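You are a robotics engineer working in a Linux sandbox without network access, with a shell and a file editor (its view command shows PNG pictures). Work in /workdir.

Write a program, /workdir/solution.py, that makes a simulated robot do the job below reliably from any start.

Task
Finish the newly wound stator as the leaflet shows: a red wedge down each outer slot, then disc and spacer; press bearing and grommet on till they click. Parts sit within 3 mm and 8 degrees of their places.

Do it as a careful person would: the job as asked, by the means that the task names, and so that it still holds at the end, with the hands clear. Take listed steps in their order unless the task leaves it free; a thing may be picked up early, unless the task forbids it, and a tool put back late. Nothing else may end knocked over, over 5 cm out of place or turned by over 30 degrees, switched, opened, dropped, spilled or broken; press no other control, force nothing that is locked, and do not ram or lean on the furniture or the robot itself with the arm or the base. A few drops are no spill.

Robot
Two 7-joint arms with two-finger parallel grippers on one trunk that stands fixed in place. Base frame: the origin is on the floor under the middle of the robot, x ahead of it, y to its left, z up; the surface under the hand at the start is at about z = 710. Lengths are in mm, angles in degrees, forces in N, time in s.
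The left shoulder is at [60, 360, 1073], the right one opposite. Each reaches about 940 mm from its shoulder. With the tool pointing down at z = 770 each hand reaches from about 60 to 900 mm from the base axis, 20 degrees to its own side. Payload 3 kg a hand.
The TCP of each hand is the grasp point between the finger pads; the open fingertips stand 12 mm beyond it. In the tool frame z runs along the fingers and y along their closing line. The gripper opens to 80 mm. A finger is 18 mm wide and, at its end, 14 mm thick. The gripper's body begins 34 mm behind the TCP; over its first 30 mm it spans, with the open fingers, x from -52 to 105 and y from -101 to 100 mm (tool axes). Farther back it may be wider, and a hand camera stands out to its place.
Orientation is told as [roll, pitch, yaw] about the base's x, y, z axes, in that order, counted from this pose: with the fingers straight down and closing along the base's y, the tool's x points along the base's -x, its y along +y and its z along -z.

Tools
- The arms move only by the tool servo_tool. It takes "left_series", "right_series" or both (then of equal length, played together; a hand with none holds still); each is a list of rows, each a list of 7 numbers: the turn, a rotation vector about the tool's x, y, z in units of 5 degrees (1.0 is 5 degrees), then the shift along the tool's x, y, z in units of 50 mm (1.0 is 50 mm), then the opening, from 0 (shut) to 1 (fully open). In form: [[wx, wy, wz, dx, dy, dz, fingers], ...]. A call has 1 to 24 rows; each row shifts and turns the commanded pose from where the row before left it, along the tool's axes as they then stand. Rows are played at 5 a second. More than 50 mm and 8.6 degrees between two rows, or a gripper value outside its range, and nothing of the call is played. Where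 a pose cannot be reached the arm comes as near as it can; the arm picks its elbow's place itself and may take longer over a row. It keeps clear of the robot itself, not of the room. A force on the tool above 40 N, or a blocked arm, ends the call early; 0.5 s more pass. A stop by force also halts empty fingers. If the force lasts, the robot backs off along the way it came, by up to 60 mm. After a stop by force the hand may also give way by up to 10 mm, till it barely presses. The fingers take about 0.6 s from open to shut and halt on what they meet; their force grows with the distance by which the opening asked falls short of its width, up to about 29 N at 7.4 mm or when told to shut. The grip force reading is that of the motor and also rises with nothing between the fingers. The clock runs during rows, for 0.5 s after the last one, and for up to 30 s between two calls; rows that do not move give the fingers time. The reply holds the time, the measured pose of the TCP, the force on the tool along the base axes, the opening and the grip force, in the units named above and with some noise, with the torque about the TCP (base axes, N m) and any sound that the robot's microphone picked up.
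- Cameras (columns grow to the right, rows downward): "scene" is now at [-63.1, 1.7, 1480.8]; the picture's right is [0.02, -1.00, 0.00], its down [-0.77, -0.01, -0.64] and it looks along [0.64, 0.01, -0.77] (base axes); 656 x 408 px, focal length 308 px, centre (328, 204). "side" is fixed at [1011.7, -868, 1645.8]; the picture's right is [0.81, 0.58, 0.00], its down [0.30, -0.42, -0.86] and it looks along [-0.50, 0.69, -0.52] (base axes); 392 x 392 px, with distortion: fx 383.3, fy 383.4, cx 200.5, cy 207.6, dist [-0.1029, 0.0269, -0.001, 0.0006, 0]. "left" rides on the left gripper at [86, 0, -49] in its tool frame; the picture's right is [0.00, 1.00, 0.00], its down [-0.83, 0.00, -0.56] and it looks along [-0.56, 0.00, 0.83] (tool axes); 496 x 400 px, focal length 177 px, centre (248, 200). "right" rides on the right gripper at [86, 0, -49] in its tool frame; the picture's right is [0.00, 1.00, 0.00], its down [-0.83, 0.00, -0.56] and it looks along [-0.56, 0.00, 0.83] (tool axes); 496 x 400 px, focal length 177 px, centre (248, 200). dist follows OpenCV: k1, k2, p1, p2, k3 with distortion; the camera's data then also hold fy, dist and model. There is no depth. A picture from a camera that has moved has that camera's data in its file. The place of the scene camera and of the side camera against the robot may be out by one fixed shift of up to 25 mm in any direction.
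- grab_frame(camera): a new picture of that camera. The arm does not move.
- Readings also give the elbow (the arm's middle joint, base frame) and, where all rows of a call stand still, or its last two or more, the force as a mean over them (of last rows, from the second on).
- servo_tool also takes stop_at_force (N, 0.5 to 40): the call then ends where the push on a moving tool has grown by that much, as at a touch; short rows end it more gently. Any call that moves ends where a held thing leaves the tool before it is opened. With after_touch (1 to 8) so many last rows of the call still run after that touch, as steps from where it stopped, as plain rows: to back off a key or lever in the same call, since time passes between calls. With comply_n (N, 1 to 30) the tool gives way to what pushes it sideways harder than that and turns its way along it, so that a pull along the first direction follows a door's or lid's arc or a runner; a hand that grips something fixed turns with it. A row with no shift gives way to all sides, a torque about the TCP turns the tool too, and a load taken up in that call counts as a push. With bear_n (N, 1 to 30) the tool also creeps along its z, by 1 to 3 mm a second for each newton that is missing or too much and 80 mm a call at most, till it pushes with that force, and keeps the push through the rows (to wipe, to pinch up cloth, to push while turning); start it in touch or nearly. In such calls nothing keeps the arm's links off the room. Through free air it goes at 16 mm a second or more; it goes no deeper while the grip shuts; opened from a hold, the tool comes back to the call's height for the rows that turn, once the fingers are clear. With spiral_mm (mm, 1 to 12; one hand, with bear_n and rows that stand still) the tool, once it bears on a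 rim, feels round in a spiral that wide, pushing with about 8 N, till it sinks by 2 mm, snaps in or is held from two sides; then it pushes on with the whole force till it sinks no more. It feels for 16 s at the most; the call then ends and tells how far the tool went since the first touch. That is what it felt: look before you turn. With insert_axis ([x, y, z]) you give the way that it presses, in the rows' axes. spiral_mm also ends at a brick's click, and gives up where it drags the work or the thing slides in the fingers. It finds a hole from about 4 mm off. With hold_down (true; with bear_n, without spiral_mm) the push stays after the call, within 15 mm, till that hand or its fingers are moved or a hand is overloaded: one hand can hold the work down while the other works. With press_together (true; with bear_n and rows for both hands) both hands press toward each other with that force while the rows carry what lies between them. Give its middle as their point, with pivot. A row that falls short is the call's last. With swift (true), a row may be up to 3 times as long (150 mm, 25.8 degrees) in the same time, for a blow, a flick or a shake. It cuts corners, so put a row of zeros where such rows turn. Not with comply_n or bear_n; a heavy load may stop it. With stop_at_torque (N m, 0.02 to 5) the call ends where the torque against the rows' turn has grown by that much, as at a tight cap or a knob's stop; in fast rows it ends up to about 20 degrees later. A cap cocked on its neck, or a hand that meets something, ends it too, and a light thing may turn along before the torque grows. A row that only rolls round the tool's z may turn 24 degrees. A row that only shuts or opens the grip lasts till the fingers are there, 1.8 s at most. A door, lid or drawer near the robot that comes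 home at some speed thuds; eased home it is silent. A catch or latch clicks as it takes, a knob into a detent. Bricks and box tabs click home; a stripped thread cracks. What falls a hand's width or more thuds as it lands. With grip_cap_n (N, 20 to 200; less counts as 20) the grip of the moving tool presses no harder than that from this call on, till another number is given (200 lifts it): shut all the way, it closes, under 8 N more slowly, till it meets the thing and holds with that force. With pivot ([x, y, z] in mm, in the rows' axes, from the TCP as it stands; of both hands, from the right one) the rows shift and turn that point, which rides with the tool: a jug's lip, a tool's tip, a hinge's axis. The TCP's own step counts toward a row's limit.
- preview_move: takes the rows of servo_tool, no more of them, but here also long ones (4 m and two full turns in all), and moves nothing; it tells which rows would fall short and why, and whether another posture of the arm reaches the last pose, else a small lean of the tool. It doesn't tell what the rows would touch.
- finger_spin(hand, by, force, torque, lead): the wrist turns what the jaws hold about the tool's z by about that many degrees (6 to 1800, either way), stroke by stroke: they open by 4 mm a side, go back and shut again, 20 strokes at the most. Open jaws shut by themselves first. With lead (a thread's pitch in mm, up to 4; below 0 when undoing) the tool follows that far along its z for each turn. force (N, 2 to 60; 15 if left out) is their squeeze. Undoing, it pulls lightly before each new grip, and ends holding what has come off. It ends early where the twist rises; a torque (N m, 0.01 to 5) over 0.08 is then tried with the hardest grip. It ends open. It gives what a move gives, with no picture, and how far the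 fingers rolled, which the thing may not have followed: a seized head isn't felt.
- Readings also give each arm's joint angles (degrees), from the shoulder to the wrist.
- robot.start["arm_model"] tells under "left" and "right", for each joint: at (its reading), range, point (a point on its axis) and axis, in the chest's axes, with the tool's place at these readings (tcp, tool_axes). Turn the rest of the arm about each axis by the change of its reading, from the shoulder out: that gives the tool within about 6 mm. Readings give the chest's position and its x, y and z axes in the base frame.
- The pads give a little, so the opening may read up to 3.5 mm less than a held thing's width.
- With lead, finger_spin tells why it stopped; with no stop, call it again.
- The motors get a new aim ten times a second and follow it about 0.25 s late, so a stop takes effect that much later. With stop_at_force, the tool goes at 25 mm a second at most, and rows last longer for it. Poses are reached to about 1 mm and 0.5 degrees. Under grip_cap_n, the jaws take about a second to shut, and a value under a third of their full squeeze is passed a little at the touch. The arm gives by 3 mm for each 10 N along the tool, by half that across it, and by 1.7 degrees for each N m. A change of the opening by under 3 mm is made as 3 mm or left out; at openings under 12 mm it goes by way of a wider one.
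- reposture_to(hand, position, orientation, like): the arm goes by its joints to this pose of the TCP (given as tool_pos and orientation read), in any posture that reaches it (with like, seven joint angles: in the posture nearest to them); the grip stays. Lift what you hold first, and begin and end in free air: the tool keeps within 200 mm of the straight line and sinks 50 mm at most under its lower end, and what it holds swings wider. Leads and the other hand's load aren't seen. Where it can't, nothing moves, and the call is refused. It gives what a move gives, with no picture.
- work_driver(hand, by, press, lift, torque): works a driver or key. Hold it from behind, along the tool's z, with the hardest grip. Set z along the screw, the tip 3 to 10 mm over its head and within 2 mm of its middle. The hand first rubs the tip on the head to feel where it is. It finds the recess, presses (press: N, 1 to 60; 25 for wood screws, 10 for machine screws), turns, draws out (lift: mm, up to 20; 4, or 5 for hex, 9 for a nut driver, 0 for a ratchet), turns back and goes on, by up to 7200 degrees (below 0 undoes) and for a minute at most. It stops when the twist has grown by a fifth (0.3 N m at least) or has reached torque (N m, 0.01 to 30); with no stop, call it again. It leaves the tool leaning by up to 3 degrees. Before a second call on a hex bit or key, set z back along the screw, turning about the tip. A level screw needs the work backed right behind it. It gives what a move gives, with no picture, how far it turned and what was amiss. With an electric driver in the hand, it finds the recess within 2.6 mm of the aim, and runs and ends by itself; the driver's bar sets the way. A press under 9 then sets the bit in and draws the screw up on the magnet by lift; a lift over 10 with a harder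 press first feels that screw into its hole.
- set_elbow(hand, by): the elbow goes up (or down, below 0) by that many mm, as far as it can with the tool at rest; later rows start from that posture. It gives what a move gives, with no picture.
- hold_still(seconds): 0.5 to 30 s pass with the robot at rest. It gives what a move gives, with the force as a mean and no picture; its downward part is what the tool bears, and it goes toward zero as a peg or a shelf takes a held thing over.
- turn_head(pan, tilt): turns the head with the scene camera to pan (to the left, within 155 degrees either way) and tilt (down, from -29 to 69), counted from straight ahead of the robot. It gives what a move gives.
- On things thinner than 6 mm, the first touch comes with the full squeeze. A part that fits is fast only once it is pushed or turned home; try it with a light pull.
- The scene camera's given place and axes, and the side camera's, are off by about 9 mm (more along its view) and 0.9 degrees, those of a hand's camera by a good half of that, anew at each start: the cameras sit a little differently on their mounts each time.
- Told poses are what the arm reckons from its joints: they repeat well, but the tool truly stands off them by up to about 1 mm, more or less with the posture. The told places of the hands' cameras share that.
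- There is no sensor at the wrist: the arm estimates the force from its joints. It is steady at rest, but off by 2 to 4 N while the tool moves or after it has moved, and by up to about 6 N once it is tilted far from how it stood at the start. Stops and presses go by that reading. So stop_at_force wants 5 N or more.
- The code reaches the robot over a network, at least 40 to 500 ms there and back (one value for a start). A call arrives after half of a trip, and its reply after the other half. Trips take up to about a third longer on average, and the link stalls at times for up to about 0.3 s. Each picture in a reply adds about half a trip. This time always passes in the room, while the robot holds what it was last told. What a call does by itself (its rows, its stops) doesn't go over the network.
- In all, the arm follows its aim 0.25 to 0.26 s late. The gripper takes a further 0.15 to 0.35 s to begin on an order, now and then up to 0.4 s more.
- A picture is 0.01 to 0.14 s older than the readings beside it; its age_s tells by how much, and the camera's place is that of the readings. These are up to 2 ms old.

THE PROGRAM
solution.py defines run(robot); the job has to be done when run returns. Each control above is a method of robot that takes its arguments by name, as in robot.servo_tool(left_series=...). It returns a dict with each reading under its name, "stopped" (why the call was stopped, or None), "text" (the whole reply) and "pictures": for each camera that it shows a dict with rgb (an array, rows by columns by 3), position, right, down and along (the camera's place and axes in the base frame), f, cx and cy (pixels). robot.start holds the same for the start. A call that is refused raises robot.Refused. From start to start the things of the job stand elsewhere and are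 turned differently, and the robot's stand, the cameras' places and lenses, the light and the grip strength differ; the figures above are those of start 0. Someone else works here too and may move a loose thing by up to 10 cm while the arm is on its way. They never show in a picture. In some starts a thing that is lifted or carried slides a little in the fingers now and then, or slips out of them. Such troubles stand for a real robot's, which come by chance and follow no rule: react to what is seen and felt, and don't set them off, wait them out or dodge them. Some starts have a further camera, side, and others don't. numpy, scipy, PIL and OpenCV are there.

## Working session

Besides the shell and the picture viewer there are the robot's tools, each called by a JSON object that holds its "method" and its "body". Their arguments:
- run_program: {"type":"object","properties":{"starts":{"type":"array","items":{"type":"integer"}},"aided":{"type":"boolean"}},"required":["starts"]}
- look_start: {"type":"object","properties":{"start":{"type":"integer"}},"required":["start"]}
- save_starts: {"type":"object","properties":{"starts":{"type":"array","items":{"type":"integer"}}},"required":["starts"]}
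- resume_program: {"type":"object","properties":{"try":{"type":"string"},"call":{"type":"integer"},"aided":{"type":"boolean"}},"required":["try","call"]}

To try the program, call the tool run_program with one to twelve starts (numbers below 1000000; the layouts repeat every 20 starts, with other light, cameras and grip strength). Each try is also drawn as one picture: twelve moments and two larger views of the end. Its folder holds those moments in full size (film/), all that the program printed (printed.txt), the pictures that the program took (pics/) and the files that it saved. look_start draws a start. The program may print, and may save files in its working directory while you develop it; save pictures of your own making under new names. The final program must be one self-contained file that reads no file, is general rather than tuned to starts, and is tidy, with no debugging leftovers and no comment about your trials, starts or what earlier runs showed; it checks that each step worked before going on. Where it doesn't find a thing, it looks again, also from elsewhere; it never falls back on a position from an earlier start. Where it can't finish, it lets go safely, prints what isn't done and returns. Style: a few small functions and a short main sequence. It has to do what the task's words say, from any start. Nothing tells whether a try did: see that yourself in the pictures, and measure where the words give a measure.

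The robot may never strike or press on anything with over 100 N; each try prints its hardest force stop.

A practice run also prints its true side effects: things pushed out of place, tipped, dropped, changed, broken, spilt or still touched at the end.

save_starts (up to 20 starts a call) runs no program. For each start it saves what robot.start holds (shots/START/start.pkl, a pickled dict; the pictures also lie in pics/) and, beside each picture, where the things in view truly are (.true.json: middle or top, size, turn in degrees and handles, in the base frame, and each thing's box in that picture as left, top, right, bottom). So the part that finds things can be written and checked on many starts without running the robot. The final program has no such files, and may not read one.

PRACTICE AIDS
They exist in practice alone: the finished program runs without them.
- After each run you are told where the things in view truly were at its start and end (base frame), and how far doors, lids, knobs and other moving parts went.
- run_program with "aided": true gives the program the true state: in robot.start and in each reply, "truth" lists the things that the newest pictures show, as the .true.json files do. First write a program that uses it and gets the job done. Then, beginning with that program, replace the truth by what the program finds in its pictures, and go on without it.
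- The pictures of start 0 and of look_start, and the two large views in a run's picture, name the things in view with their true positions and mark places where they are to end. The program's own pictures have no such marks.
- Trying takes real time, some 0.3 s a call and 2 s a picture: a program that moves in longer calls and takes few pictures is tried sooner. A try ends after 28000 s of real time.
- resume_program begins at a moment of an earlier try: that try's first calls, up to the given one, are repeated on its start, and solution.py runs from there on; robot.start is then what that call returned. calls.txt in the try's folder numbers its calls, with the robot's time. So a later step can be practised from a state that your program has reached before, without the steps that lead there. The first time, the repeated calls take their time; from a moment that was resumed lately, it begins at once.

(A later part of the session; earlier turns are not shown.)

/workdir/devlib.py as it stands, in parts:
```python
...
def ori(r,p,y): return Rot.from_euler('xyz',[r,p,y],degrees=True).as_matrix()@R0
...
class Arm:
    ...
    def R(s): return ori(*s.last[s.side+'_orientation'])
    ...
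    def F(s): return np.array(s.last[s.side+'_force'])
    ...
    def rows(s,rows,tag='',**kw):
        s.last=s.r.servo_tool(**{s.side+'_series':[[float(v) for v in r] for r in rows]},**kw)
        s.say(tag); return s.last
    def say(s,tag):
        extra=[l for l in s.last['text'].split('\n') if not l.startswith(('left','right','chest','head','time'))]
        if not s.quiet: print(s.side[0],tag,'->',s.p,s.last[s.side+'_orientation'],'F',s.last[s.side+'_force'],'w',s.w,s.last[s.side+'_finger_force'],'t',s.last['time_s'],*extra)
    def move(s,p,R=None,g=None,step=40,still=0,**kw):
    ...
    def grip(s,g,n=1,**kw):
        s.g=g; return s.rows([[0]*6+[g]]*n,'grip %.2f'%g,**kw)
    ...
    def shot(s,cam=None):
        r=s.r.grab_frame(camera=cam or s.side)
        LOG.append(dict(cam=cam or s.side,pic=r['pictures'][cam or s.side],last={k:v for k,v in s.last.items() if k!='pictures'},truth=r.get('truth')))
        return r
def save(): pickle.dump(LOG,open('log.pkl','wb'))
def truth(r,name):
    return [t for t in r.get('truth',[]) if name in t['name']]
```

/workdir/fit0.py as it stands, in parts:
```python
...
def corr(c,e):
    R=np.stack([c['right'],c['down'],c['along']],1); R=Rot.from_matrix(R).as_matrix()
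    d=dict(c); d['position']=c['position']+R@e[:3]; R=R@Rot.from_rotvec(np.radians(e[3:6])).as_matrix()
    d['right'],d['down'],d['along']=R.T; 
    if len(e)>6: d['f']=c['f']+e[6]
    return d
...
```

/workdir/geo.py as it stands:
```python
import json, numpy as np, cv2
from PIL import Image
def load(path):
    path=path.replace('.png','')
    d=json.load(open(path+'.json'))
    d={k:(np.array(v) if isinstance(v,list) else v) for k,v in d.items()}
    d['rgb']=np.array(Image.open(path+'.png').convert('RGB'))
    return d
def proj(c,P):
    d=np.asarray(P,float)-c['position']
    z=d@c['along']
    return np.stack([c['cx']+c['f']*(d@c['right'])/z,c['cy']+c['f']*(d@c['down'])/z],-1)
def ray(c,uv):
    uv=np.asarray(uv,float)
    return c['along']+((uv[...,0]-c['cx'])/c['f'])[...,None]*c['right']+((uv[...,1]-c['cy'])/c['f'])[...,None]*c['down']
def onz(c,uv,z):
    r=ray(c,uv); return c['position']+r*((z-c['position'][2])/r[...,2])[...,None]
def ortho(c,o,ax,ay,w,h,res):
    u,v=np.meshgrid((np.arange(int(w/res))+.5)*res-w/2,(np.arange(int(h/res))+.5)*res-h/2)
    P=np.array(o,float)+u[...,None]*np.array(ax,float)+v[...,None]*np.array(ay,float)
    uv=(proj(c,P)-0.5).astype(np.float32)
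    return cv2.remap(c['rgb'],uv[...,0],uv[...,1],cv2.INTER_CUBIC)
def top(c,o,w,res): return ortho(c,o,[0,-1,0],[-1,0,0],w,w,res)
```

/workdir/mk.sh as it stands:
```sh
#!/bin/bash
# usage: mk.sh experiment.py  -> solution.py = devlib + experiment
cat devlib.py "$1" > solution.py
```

View /tmp/m.png

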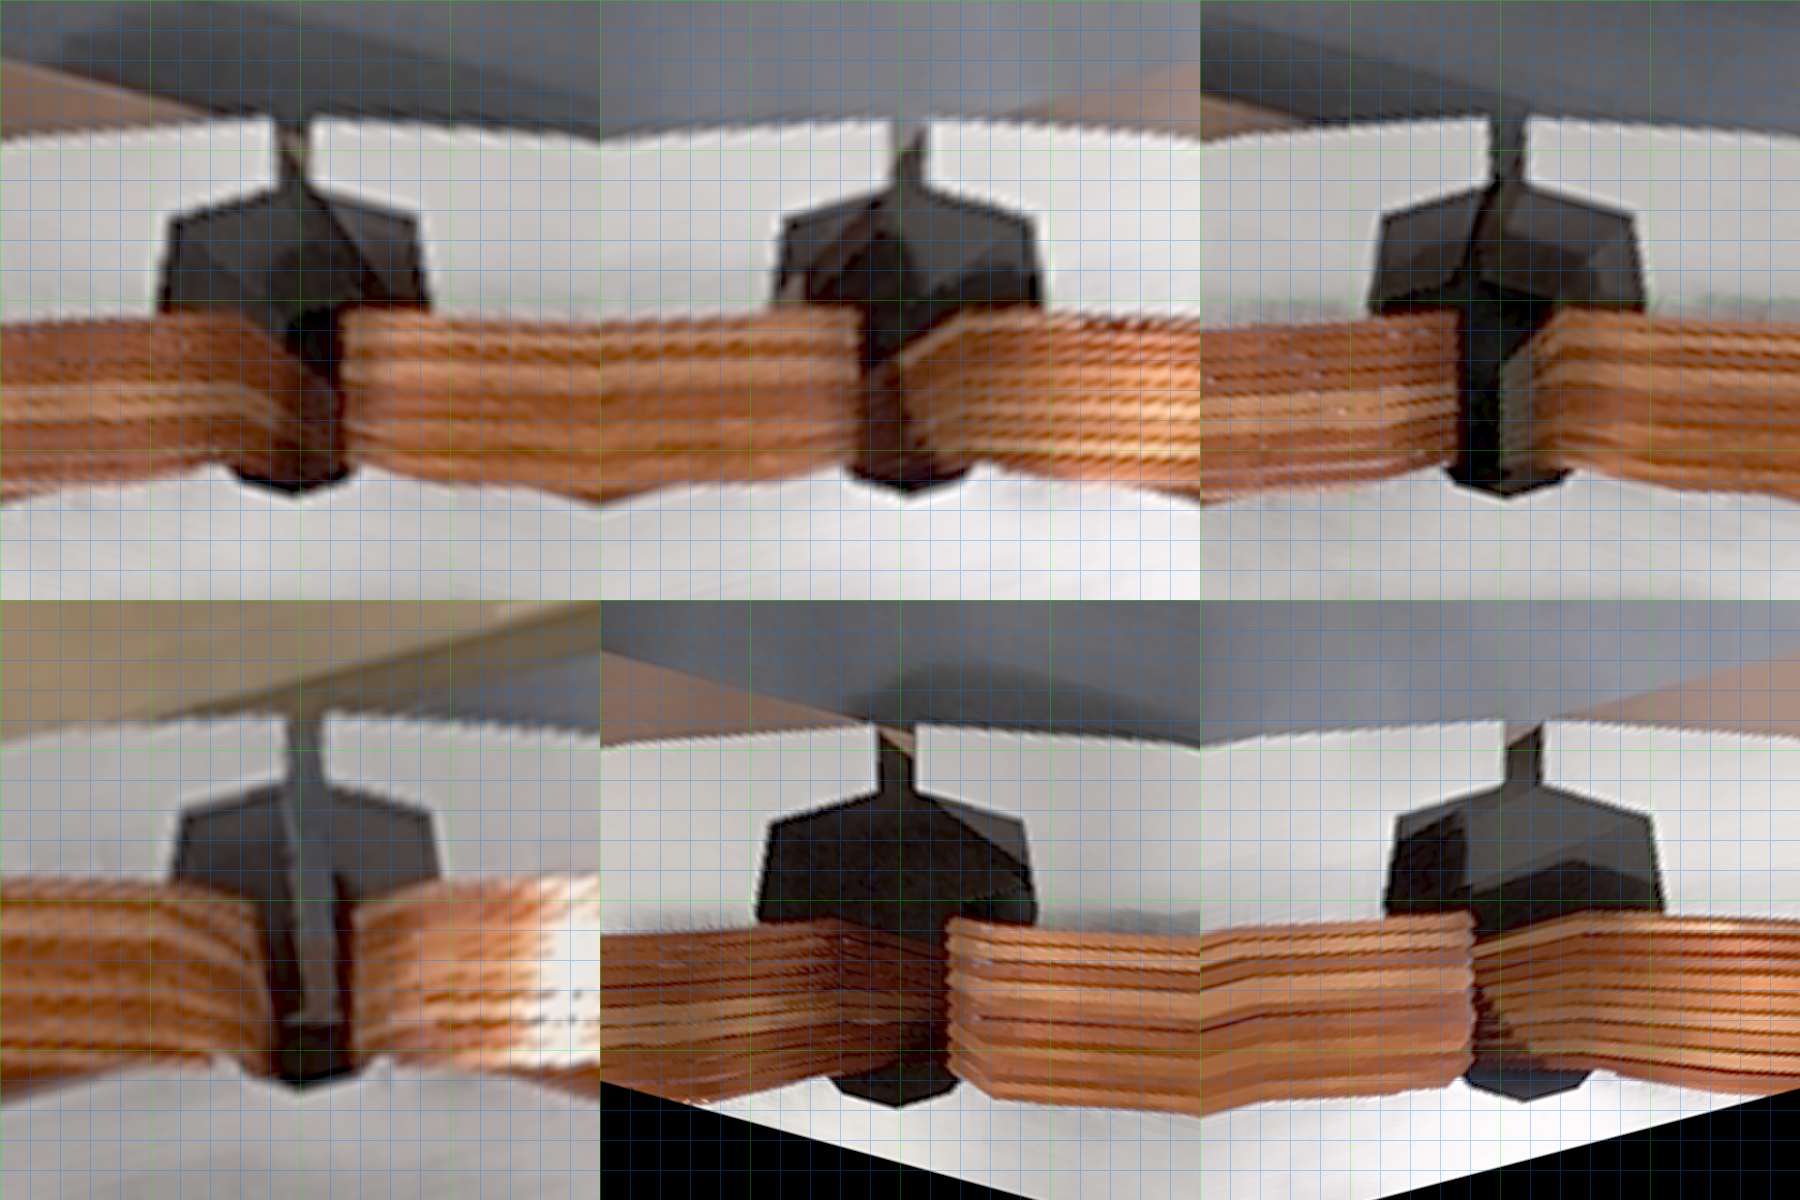

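View /tmp/m2.png

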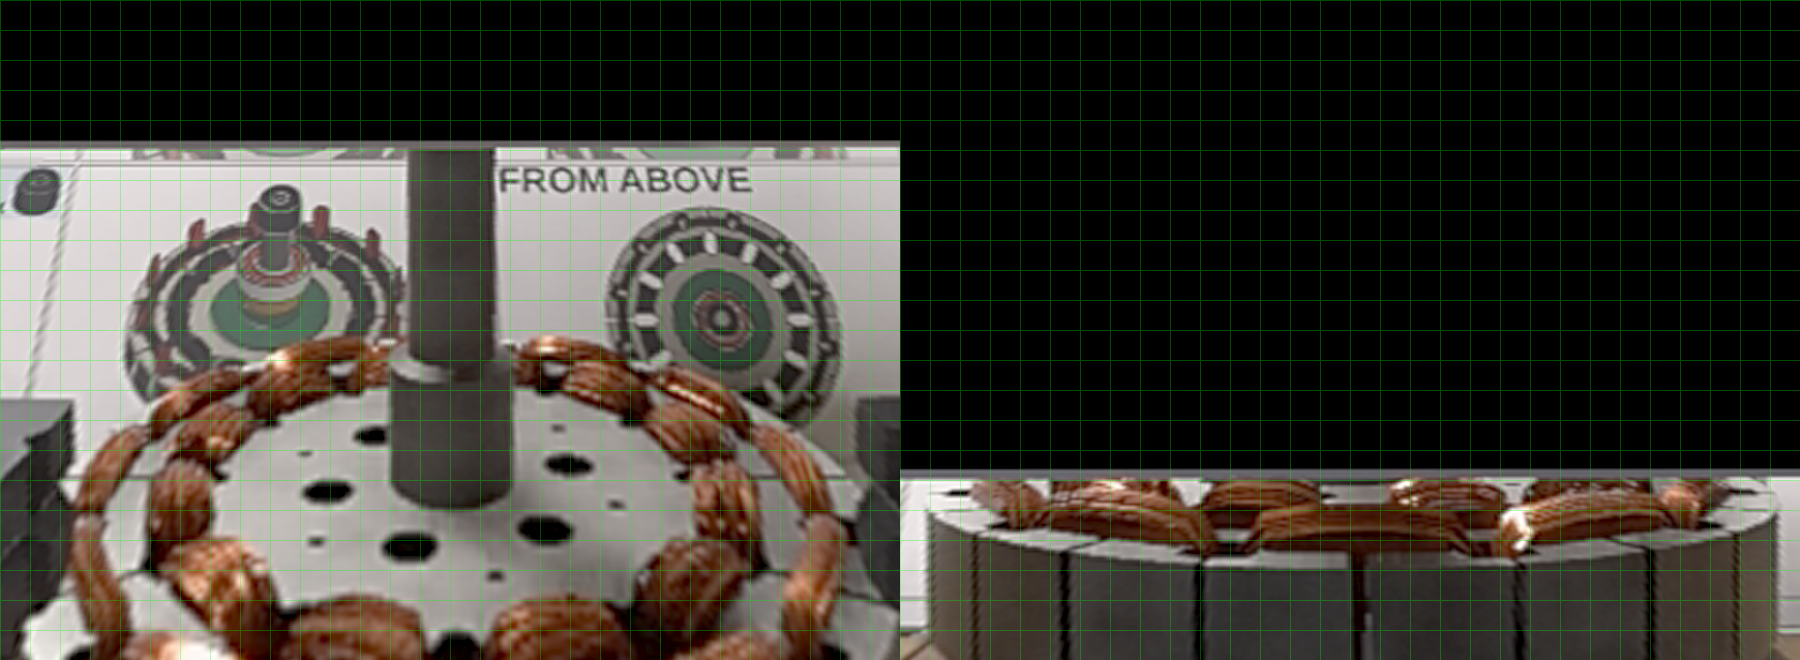

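```bash
cd /workdir; cat > exp/e6.py <<'E'
def U(a): a=np.radians(a); return np.array([np.cos(a),np.sin(a),0])
def run(robot):
    A=Arm(robot,'right'); A.quiet=True
    S=np.array([565.47,-50.22,0])
    A.move([520,-200,950],ori(0,0,0),g=0)
    th=-105; yaw=th+90; fw=U(yaw)
    def touch(tag,r,t,al,z0,z1):
        p=S+r*U(th)+t*fw
        A.move([*A.p[:2],z0]); A.move(p+[0,0,z0],ori(0,al,yaw)); A.move(p+[0,0,z0],ori(0,al,yaw),still=2); F0=A.F
        A.move(p+[0,0,z1],ori(0,al,yaw),step=2,stop_at_force=5)
        print(tag,'al',al,'t',t,'r',r,'z',A.p[2],'dt',round((A.p-p)@fw,1),'dF',A.F-F0,bool(A.last['stopped']))
        if tag=='body' and t==0: print(A.last['text'])
    for t in (0,-14,18,22,26,30,34): touch('body',61,t,0,825,783)
    for al,t in ((25,8),(30,4),(30,8),(35,4),(35,8)): touch('tilt',61,t,al,825,780)
    for al in (35,): 
        for r in (52,56,68,72,76): touch('tip',r,12,al,810,770)
    A.move([*A.p[:2],900]); A.move([500,-200,900],ori(0,35,-30))
    for i in range(16):
        d=A.R.T@np.array([0.15,0,0])/50; A.rows([[0,0,0,*d,0]]); print('bx',A.p)
    for amp in (2,5):
        ys=[]
        for i in range(14):
            A.rows([[0,0,0,0,amp/50,0,0],[0,0,0,0,-amp/50,0,0]]); ys.append(A.p)
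        print('jig',amp,'\n',((np.array(ys)-ys[0])@A.R).T)
    os_=[]
    for i in range(16):
        A.rows([[0.1/5,0,0,0,0,0,0]]); os_.append(A.last['right_orientation'])
    print(np.array(os_).T)
E
./mk.sh exp/e6.py
```

```text
(no output)
```

{"method": "run_program", "body": {"starts": [0]}}

```text
start 0: the program ran to its end; ended at 173 s after 131 calls; force stops 0; side effects: none; picture: runs/008_start0/film.png
truly, at the start (base frame, mm): long red wedge middle [513.0, 230.0, 735.0], turned -90.0 degrees; long red wedge middle [513.0, -170.0, 735.0], turned -90.0 degrees; long red wedge middle [513.0, 198.0, 735.0], turned -90.0 degrees; long red wedge middle [513.0, -202.0, 735.0], turned -90.0 degrees; long red wedge middle [513.0, 166.0, 735.0], turned -90.0 degrees; long red wedge middle [513.0, 134.0, 735.0], turned -90.0 degrees; long red wedge middle [513.0, 102.0, 735.0], turned -90.0 degrees; long red wedge middle [513.0, 70.0, 735.0], turned -90.0 degrees; green insulating disc middle [597.0, 195.0, 731.0], turned -90.0 degrees; brass spacer middle [620.0, 77.0, 723.0], turned 47.0 degrees; orange sealed bearing middle [614.0, -247.0, 723.0], turned -34.0 degrees; black grommet middle [553.0, -209.0, 725.0], turned 100.0 degrees; wedge and disc board middle [565.0, 150.0, 720.0], turned -90.0 degrees; wedge and bearing board middle [565.0, -250.0, 720.0], turned -90.0 degrees; newly wound stator middle [565.0, -50.0, 781.0], turned -90.0 degrees; stator leaflet middle [756.0, 2.0, 844.0], turned -90.0 degrees
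truly, at the end (base frame, mm): long red wedge middle [513.0, -170.0, 735.0], turned -90.0 degrees; long red wedge middle [513.0, -202.0, 735.0], turned -90.0 degrees; long red wedge middle [513.0, 166.0, 735.0], turned -90.0 degrees; long red wedge middle [513.0, -234.0, 735.0], turned -90.0 degrees; long red wedge middle [513.0, 134.0, 735.0], turned -90.0 degrees; long red wedge middle [513.0, -266.0, 735.0], turned -90.0 degrees; long red wedge middle [513.0, 102.0, 735.0], turned -90.0 degrees; long red wedge middle [513.0, -298.0, 735.0], turned -90.0 degrees; long red wedge middle [513.0, 70.0, 735.0], turned -90.0 degrees; long red wedge middle [513.0, -330.0, 735.0], turned -90.0 degrees; green insulating disc middle [597.0, 195.0, 731.0], turned -90.0 degrees; brass spacer middle [620.0, 77.0, 723.0], turned 47.0 degrees; orange sealed bearing middle [614.0, -247.0, 723.0], turned -34.0 degrees; black grommet middle [553.0, -209.0, 725.0], turned 100.0 degrees; wedge and bearing board middle [565.0, -250.0, 720.0], turned -90.0 degrees; newly wound stator middle [565.0, -50.0, 781.0], turned -90.0 degrees
.0]
chest position: [0.1, -0.0, 1073.1]
chest axes: [[1.0, 0.0, 0.0], [0.0, 1.0, 0.0], [0.0, 0.0, 1.0]]
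head pan, tilt: [1.0, 50.3]
stopped in row 13 (right hand): the force on the tool changed by as much as was asked; the commanded pose now lies on the row's line, as far along as the tool got
body al 0 t -14 r 61 z 803.4 dt 0.2 dF [ 0.4 -1.6  2.2] True
body al 0 t 18 r 61 z 803.9 dt 0.9 dF [-0.5 -0.7  0.8] True
body al 0 t 22 r 61 z 801.8 dt 1.2 dF [2.2 0.7 0.5] True
body al 0 t 26 r 61 z 785.5 dt -0.2 dF [-0.8 -1.4 -0.7] True
body al 0 t 30 r 61 z 785.4 dt 0.1 dF [ 0.2 -1.1  1.3] True
body al 0 t 34 r 61 z 785.4 dt -0.3 dF [-0.4 -0.3  0.5] True
tilt al 25 t 8 r 61 z 787.9 dt 0.0 dF [-1.2  0.4  1.6] True
tilt al 30 t 4 r 61 z 787.9 dt 1.0 dF [0.3 0.2 0.9] True
tilt al 30 t 8 r 61 z 788.0 dt 0.2 dF [-0.1 -0.7  0. ] True
tilt al 35 t 4 r 61 z 788.3 dt 0.0 dF [0.4 0.2 0.9] True
tilt al 35 t 8 r 61 z 788.1 dt 0.2 dF [ 0.9 -0.7  0.7] True
tip al 35 t 12 r 52 z 788.2 dt 1.2 dF [0.3 0.  0.7] True
tip al 35 t 12 r 56 z 788.1 dt 0.5 dF [ 0.2 -0.2  0. ] True
tip al 35 t 12 r 68 z 788.1 dt 0.4 dF [-0.5 -0.7  1.2] True
tip al 35 t 12 r 72 z 784.0 dt 0.9 dF [-0.6  0.9 -0.6] True
tip al 35 t 12 r 76 z 783.2 dt 0.5 dF [-1.1  0.4  1.3] True
bx [ 499.7 -199.2  899.4]
bx [ 501.  -199.4  899.2]
bx [ 501.  -199.4  899.2]
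bx [ 501.  -199.4  899.2]
bx [ 501.  -199.4  899.2]
bx [ 501.  -199.4  899.2]
bx [ 501.  -199.4  899.2]
bx [ 502.  -199.3  899.6]
bx [ 502.  -199.3  899.5]
bx [ 502.  -199.3  899.5]
bx [ 502.  -199.3  899.5]
bx [ 502.  -199.3  899.5]
bx [ 502.  -199.3  899.5]
bx [ 503.  -199.1  899.3]
bx [ 503.  -199.1  899.2]
bx [ 503.  -199.1  899.2]
jig 2 
 [[ 0.   -0.11  0.07  0.22  0.05  0.67  0.45  0.35  0.29  0.27  0.33 -0.09  0.24 -0.15]
 [ 0.   -0.04  0.22 -0.5  -0.26 -0.07  0.07 -0.31 -0.31 -0.48 -0.48 -0.4  -0.38 -0.4 ]
 [ 0.   -0.08 -0.07 -0.21 -0.33 -0.02 -0.17 -0.61 -0.53 -0.67 -0.75 -0.07 -0.93  0.02]]
jig 5 
 [[ 0.    0.37  0.42  0.25  0.41  0.43  0.18  0.18  0.62  0.26  0.53  0.15 -0.19  0.2 ]
 [ 0.    0.21  0.21 -0.39  0.3  -0.37 -0.04 -0.55 -0.13 -0.17 -0.25 -0.21 -0.25 -0.1 ]
 [ 0.   -0.11 -0.19 -0.56 -0.08 -0.19 -0.49  0.    0.19 -0.55  0.   -0.63 -0.38  0.02]]
[[  0.2   0.2   0.2   0.2  -0.3  -0.3  -0.3  -0.3  -0.3  -0.8  -0.8  -0.8  -1.1  -1.1  -1.1  -1.1]
 [ 35.2  35.2  35.2  35.2  35.3  35.3  35.3  35.3  35.3  35.   35.   35.   35.5  35.5  35.5  35.5]
 [-29.8 -29.8 -29.8 -29.8 -29.8 -29.8 -29.8 -29.8 -29.8 -29.5 -29.6 -29.6 -29.8 -29.7 -29.7 -29.7]]
```

```bash
cd /workdir; R=$(ls -d runs/* | tail -1); grep -v '^left\|^chest\|^head' $R/printed.txt | head -34
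```

```text
body al 0 t 0 r 61 z 803.4 dt 0.6 dF [ 0.4  0.7 -0.1] True
time_s: 8.3
right_tool_pos: [550.2, -109.6, 803.4]
right_orientation: [0.6, -0.2, -14.7]
right_force: [0.2, 0.8, 0.2]
right_wrist_torque: [0.02, 0.05, 0.01]
right_grip_width: 0.0
right_finger_force: 22.1
right_joint angles: [19.9, 27.1, 6.6, 126.7, -6.2, 25.9, 46.0]
right_elbow: [261.1, -276.9, 1317.1]
right joints allow a turn about the tool's z of: [120.0, -290.0]
stopped in row 13 (right hand): the force on the tool changed by as much as was asked; the commanded pose now lies on the row's line, as far along as the tool got
body al 0 t -14 r 61 z 803.4 dt 0.2 dF [ 0.4 -1.6  2.2] True
body al 0 t 18 r 61 z 803.9 dt 0.9 dF [-0.5 -0.7  0.8] True
body al 0 t 22 r 61 z 801.8 dt 1.2 dF [2.2 0.7 0.5] True
body al 0 t 26 r 61 z 785.5 dt -0.2 dF [-0.8 -1.4 -0.7] True
body al 0 t 30 r 61 z 785.4 dt 0.1 dF [ 0.2 -1.1  1.3] True
body al 0 t 34 r 61 z 785.4 dt -0.3 dF [-0.4 -0.3  0.5] True
tilt al 25 t 8 r 61 z 787.9 dt 0.0 dF [-1.2  0.4  1.6] True
tilt al 30 t 4 r 61 z 787.9 dt 1.0 dF [0.3 0.2 0.9] True
tilt al 30 t 8 r 61 z 788.0 dt 0.2 dF [-0.1 -0.7  0. ] True
tilt al 35 t 4 r 61 z 788.3 dt 0.0 dF [0.4 0.2 0.9] True
tilt al 35 t 8 r 61 z 788.1 dt 0.2 dF [ 0.9 -0.7  0.7] True
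tip al 35 t 12 r 52 z 788.2 dt 1.2 dF [0.3 0.  0.7] True
tip al 35 t 12 r 56 z 788.1 dt 0.5 dF [ 0.2 -0.2  0. ] True
tip al 35 t 12 r 68 z 788.1 dt 0.4 dF [-0.5 -0.7  1.2] True
tip al 35 t 12 r 72 z 784.0 dt 0.9 dF [-0.6  0.9 -0.6] True
tip al 35 t 12 r 76 z 783.2 dt 0.5 dF [-1.1  0.4  1.3] True
bx [ 499.7 -199.2  899.4]
bx [ 501.  -199.4  899.2]
bx [ 501.  -199.4  899.2]
bx [ 501.  -199.4  899.2]
bx [ 501.  -199.4  899.2]
bx [ 501.  -199.4  899.2]
```

```bash
cd /workdir; cat > v2.py <<'E'
from fit0 import *
e=np.array([2.76,0,4.75,.49,.04,.07])
cs=[corr(load('runs/003_start0/pics/%03d_right'%i),e) for i in (5,10,17,24,28,8,12,14,19)]
sift=cv2.SIFT_create(); F=[sift.detectAndCompute(cv2.cvtColor(c['rgb'],cv2.COLOR_RGB2GRAY),None) for c in cs]
P=[]
for i in range(len(cs)):
  for j in range(i):
    if np.linalg.norm(cs[i]['position']-cs[j]['position'])<60: continue
    for m,n in cv2.BFMatcher().knnMatch(F[i][1],F[j][1],k=2):
        if m.distance<.7*n.distance:
            a=ray(cs[i],np.array(F[i][0][m.queryIdx].pt)+.25);b=ray(cs[j],np.array(F[j][0][m.trainIdx].pt)+.25)
            t=np.linalg.lstsq(np.stack([a,-b],1),cs[j]['position']-cs[i]['position'],rcond=None)[0]
            p=cs[i]['position']+t[0]*a;q=cs[j]['position']+t[1]*b
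            if np.linalg.norm(p-q)<1 and 655<p[0]<860 and 715<p[2]<980: P.append((p+q)/2)
P=np.array(P); o=least_squares(lambda x:x[0]+x[1]*(P[:,2]-711)+x[2]*P[:,1]-P[:,0],[660,.7,0],loss='cauchy',f_scale=1)
print(len(P),o.x,np.degrees(np.arctan(o.x[1])),np.median(abs(o.fun)))
L=pickle.load(open('runs/004_start0/log.pkl','rb'))
el=np.array([.76,-1.75,-7.42,.6,.52,.43]); ims=[]
for i,y,ctr in ((-5,-150,0),(-4,-150,0),(-3,-170,0)):
    c=corr(L[i]['pic'],el); im=ortho(c,[400,y,920],[-1,0,0],[0,0,-1],240,200,.4)
    for k in range(-120,121,20):
        cv2.line(im,(int(300+k/.4),0),(int(300+k/.4),500),(0,255,0)); cv2.line(im,(0,int(425+k/.4-100)),(600,int(425+k/.4-100)),(0,255,0))
    ims.append(im)
Image.fromarray(np.hstack(ims)).save('/tmp/m.png')
E
python3 v2.py
```

```text
1854 [656.13   0.58   0.  ] 29.992576554946137 0.6967184060517297
```

View /tmp/m.png

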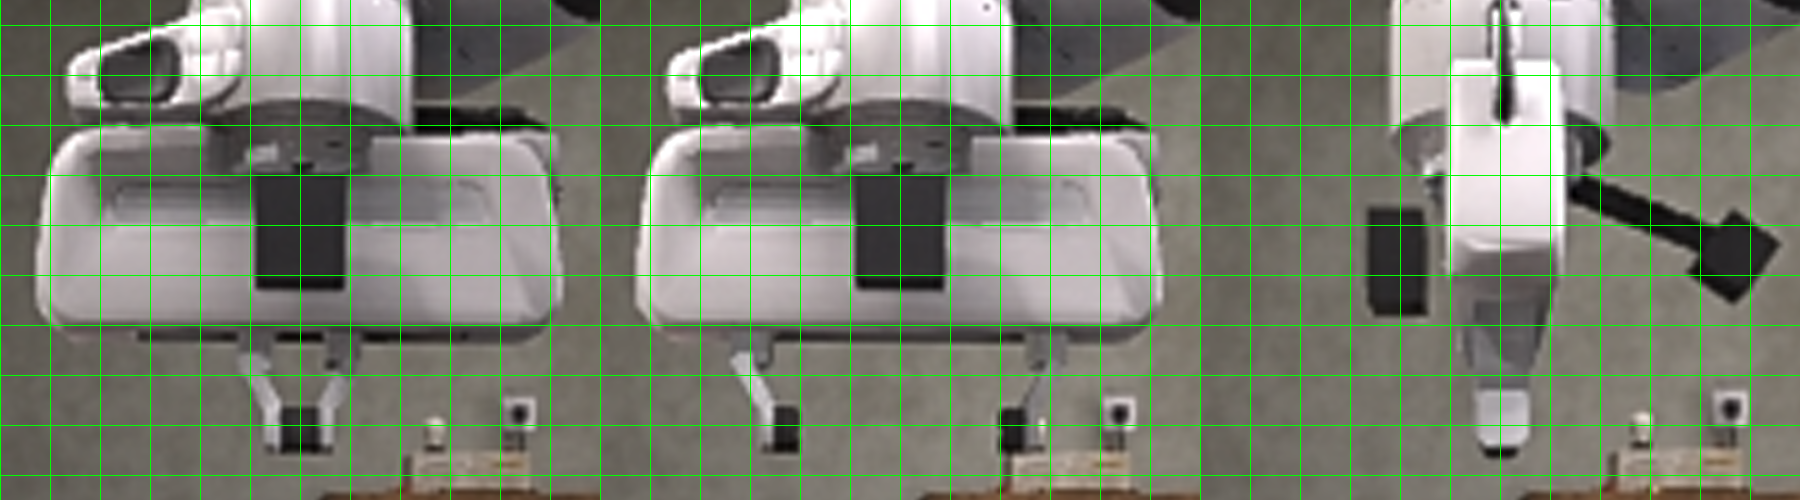

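```bash
cd /workdir; cat >> devlib.py <<'E'
def U(a): a=np.radians(a); return np.array([np.cos(a),np.sin(a),0])
Z=np.array([0,0,1.])
def settle(A,p,R,tol=0.25,n=8):
    """come to p within tol across tool y"""
    q=A.quiet; A.quiet=True
    for i in range(n):
        d=A.R.T@(p-A.p)
        if abs(d[1])<tol and np.abs(d).max()<.8 and Rot.from_matrix(A.R.T@R).magnitude()<.01: break
        rv=np.degrees(Rot.from_matrix(A.R.T@R).as_rotvec())/5
        j=np.array([0,3.,0])
        A.rows([[*rv,*(d+j)/50,A.g],[0,0,0,*(-j/50),A.g]])
    A.quiet=q
    return i,A.R.T@(A.p-p)
def near(r,name,p):
    T=truth(r,name)
    if not T: return None
    t=min(T,key=lambda t:np.linalg.norm(np.array(t['centre'])-p)); return t['centre'],t.get('yaw'),t.get('tilt')
E
cat > exp/e7.py <<'E'
def run(robot):
    A=Arm(robot,'right'); A.quiet=True
    S=np.array([565.47,-50.22,0])
    A.move([520,-200,880],ori(0,0,0),g=.25)
    for k,(th,al,r) in enumerate([(-105,30,61),(-75,30,61.7),(-135,30,60.3),(-45,30,61),(-165,0,61),(-15,0,61)]):
        w=np.array([513.4,-170.2-32*k,752]); tw=7 if al else 0; dz=-1.2 if al else 6
        R=ori(0,al,0); p=w+[tw,0,dz]
        A.move([*A.p[:2],870]); A.move([*p[:2],870],R,g=.25); A.move(p+25*Z,R); settle(A,p+25*Z,R); A.shot()
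        A.move(p,R,step=10); print('pick',settle(A,p,R)); F0=A.F; A.shot()
        A.grip(0); off=A.R.T@(w-34*Z-A.p); A.say('shut')
        A.move(p+20*Z,R,step=5); A.move([*p[:2],870],R); A.say('lifted'); rr=A.shot(); print(near(rr,'red wedge',A.p))
        R=ori(0,al,th+90); slot=S+r*U(th)+768.4*Z; p=slot-R@off
        A.move([*p[:2],870],R); A.move(p+8*Z,R); print('hover',settle(A,p+8*Z,R)); F0=A.F; A.shot()
        depth=10.5 if al else p[2]-804.5
        A.move(A.p-(8+depth)*Z,R,step=2,stop_at_force=5); print('slot',th,r,'depth',round(p[2]-A.p[2],1),'of',depth,'dev',(A.p-p)@U(th),'dF',A.F-F0,A.last['stopped'])
        rr=A.shot()
        A.grip(.17,3); A.say('open'); A.move(A.p+40*Z,R,step=10); rr=A.shot(); print('end',slot,near(rr,'red wedge',slot))
    save()
E
./mk.sh exp/e7.py
```

```text
(no output)
```

{"method": "run_program", "body": {"starts": [0], "aided": true}}

```text
start 0: the program ran to its end; ended at 135 s after 141 calls; force stops 3, the hardest at 48 N; side effects: none; picture: runs/009_start0/film.png
truly, at the start (base frame, mm): long red wedge middle [513.0, 230.0, 735.0], turned -90.0 degrees; long red wedge middle [513.0, -170.0, 735.0], turned -90.0 degrees; long red wedge middle [513.0, 198.0, 735.0], turned -90.0 degrees; long red wedge middle [513.0, -202.0, 735.0], turned -90.0 degrees; long red wedge middle [513.0, 166.0, 735.0], turned -90.0 degrees; long red wedge middle [513.0, 134.0, 735.0], turned -90.0 degrees; long red wedge middle [513.0, 102.0, 735.0], turned -90.0 degrees; long red wedge middle [513.0, 70.0, 735.0], turned -90.0 degrees; green insulating disc middle [597.0, 195.0, 731.0], turned -90.0 degrees; brass spacer middle [620.0, 77.0, 723.0], turned 47.0 degrees; orange sealed bearing middle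 [614.0, -247.0, 723.0], turned -34.0 degrees; black grommet middle [553.0, -209.0, 725.0], turned 100.0 degrees; wedge and disc board middle [565.0, 150.0, 720.0], turned -90.0 degrees; wedge and bearing board middle [565.0, -250.0, 720.0], turned -90.0 degrees; newly wound stator middle [565.0, -50.0, 781.0], turned -90.0 degrees; stator leaflet middle [756.0, 2.0, 844.0], turned -90.0 degrees
truly, at the end (base frame, mm): long red wedge middle [513.0, 230.0, 735.0], turned -90.0 degrees; long red wedge middle [545.0, -108.0, 767.0], turned -108.0 degrees; long red wedge middle [513.0, 198.0, 735.0], turned -90.0 degrees; long red wedge middle [608.0, -112.0, 741.0], turned 72.0 degrees; long red wedge middle [513.0, 166.0, 735.0], turned -90.0 degrees; long red wedge middle [518.0, -91.0, 767.0], turned -139.0 degrees; long red wedge middle [606.0, -96.0, 767.0], turned -45.0 degrees; long red wedge middle [513.0, 102.0, 735.0], turned -90.0 degrees; long red wedge middle [504.0, -62.0, 767.0], turned -170.0 degrees; long red wedge middle [513.0, 70.0, 735.0], turned -90.0 degrees; long red wedge middle [623.0, -69.0, 767.0], turned -16.0 degrees; green insulating disc middle [597.0, 195.0, 731.0], turned -90.0 degrees; brass spacer middle [620.0, 77.0, 723.0], turned 47.0 degrees; orange sealed bearing middle [610.0, -245.0, 723.0], turned -33.0 degrees; black grommet middle [548.0, -210.0, 725.0], turned 102.0 degrees; newly wound stator middle [565.0, -50.0, 781.0], turned -94.0 degrees
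pick (0, array([0.09, 0.2 , 0.05]))
([513.0, -171.0, 855.0], -90.0, 0)
hover (2, array([0.51, 0.19, 0.06]))
slot -105 61 depth 0.9 of 10.5 dev -0.1160397987619893 dF [0.1 0.6 0.5] stopped in row 7 (right hand): the force on the tool changed by as much as was asked; the commanded pose now lies on the row's line, as far along as the tool got
end [ 549.68 -109.14  768.4 ] ([549.0, -110.0, 767.0], -107.0, 0)
pick (7, array([-1.5 , -2.35, -5.48]))
([510.0, -203.0, 851.0], -90.0, 1)
hover (1, array([0.04, 0.06, 0.34]))
slot -75 61.7 depth 0.7 of 10.5 dev 0.33826437203829207 dF [ 0.8 -0.4  0.9] stopped in row 7 (right hand): the force on the tool changed by as much as was asked; the commanded pose now lies on the row's line, as far along as the tool got
end [ 581.44 -109.82  768.4 ] ([545.0, -108.0, 767.0], -108.0, 3)
pick (0, array([ 0.48, -0.1 ,  0.16]))
([508.0, -234.0, 855.0], -89.0, 1)
hover (0, array([-0.04,  0.05, -0.36]))
slot -135 60.3 depth 0.6 of 10.5 dev -0.1898575819655159 dF [ 0.4  0.1 -0.1] stopped in row 7 (right hand): the force on the tool changed by as much as was asked; the commanded pose now lies on the row's line, as far along as the tool got
end [522.83 -92.86 768.4 ] ([518.0, -91.0, 767.0], -139.0, 2)
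pick (1, array([-0.28, -0.1 , -0.51]))
([508.0, -267.0, 854.0], -90.0, 0)
hover (5, array([-0.02,  0.11, -0.59]))
slot -45 61 depth 10.5 of 10.5 dev -0.5362823721317546 dF [-0.5 -0.6  0. ] None
end [608.6  -93.35 768.4 ] ([606.0, -96.0, 767.0], -45.0, 0)
pick (2, array([-0.1, -0.2,  0. ]))
([510.0, -299.0, 847.0], -90.0, 1)
hover (2, array([-0.13, -0.16, -0.2 ]))
slot -165 61 depth 0.5 of 3.799209835656143 dev -0.8374262937767034 dF [-0.4 -0.6  0.5] stopped in row 6 (right hand): the force on the tool changed by as much as was asked; the commanded pose now lies on the row's line, as far along as the tool got
end [506.55 -66.01 768.4 ] ([504.0, -62.0, 767.0], -170.0, 0)
pick (0, array([ 0. , -0.2, -0.1]))
([510.0, -330.0, 846.0], -90.0, 2)
hover (4, array([-0.  ,  0.17,  0.4 ]))
slot -15 61 depth 4.6 of 4.299404812739681 dev 0.2800096858809915 dF [ 0.5 -1.5  0.4] None
end [624.39 -66.01 768.4 ] ([623.0, -69.0, 767.0], -16.0, 0)
```

```bash
cd /workdir; R=$(ls -d runs/* | tail -1); echo $R; python3 -c "
import pickle,numpy as np
from geo import *
L=pickle.load(open('$R/log.pkl','rb'))
ims=[cv2.resize(L[i]['pic']['rgb'][::-1,::-1][70:310,128:368],None,fx=2,fy=2,interpolation=cv2.INTER_CUBIC) for i in (0,1,2,3,4,5,24,27,29,33,34,35)]
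W=np.vstack([np.hstack(ims[i:i+3]) for i in (0,3,6,9)])
Image.fromarray(W).save('/tmp/m.png')
"
```

```text
runs/009_start0
```

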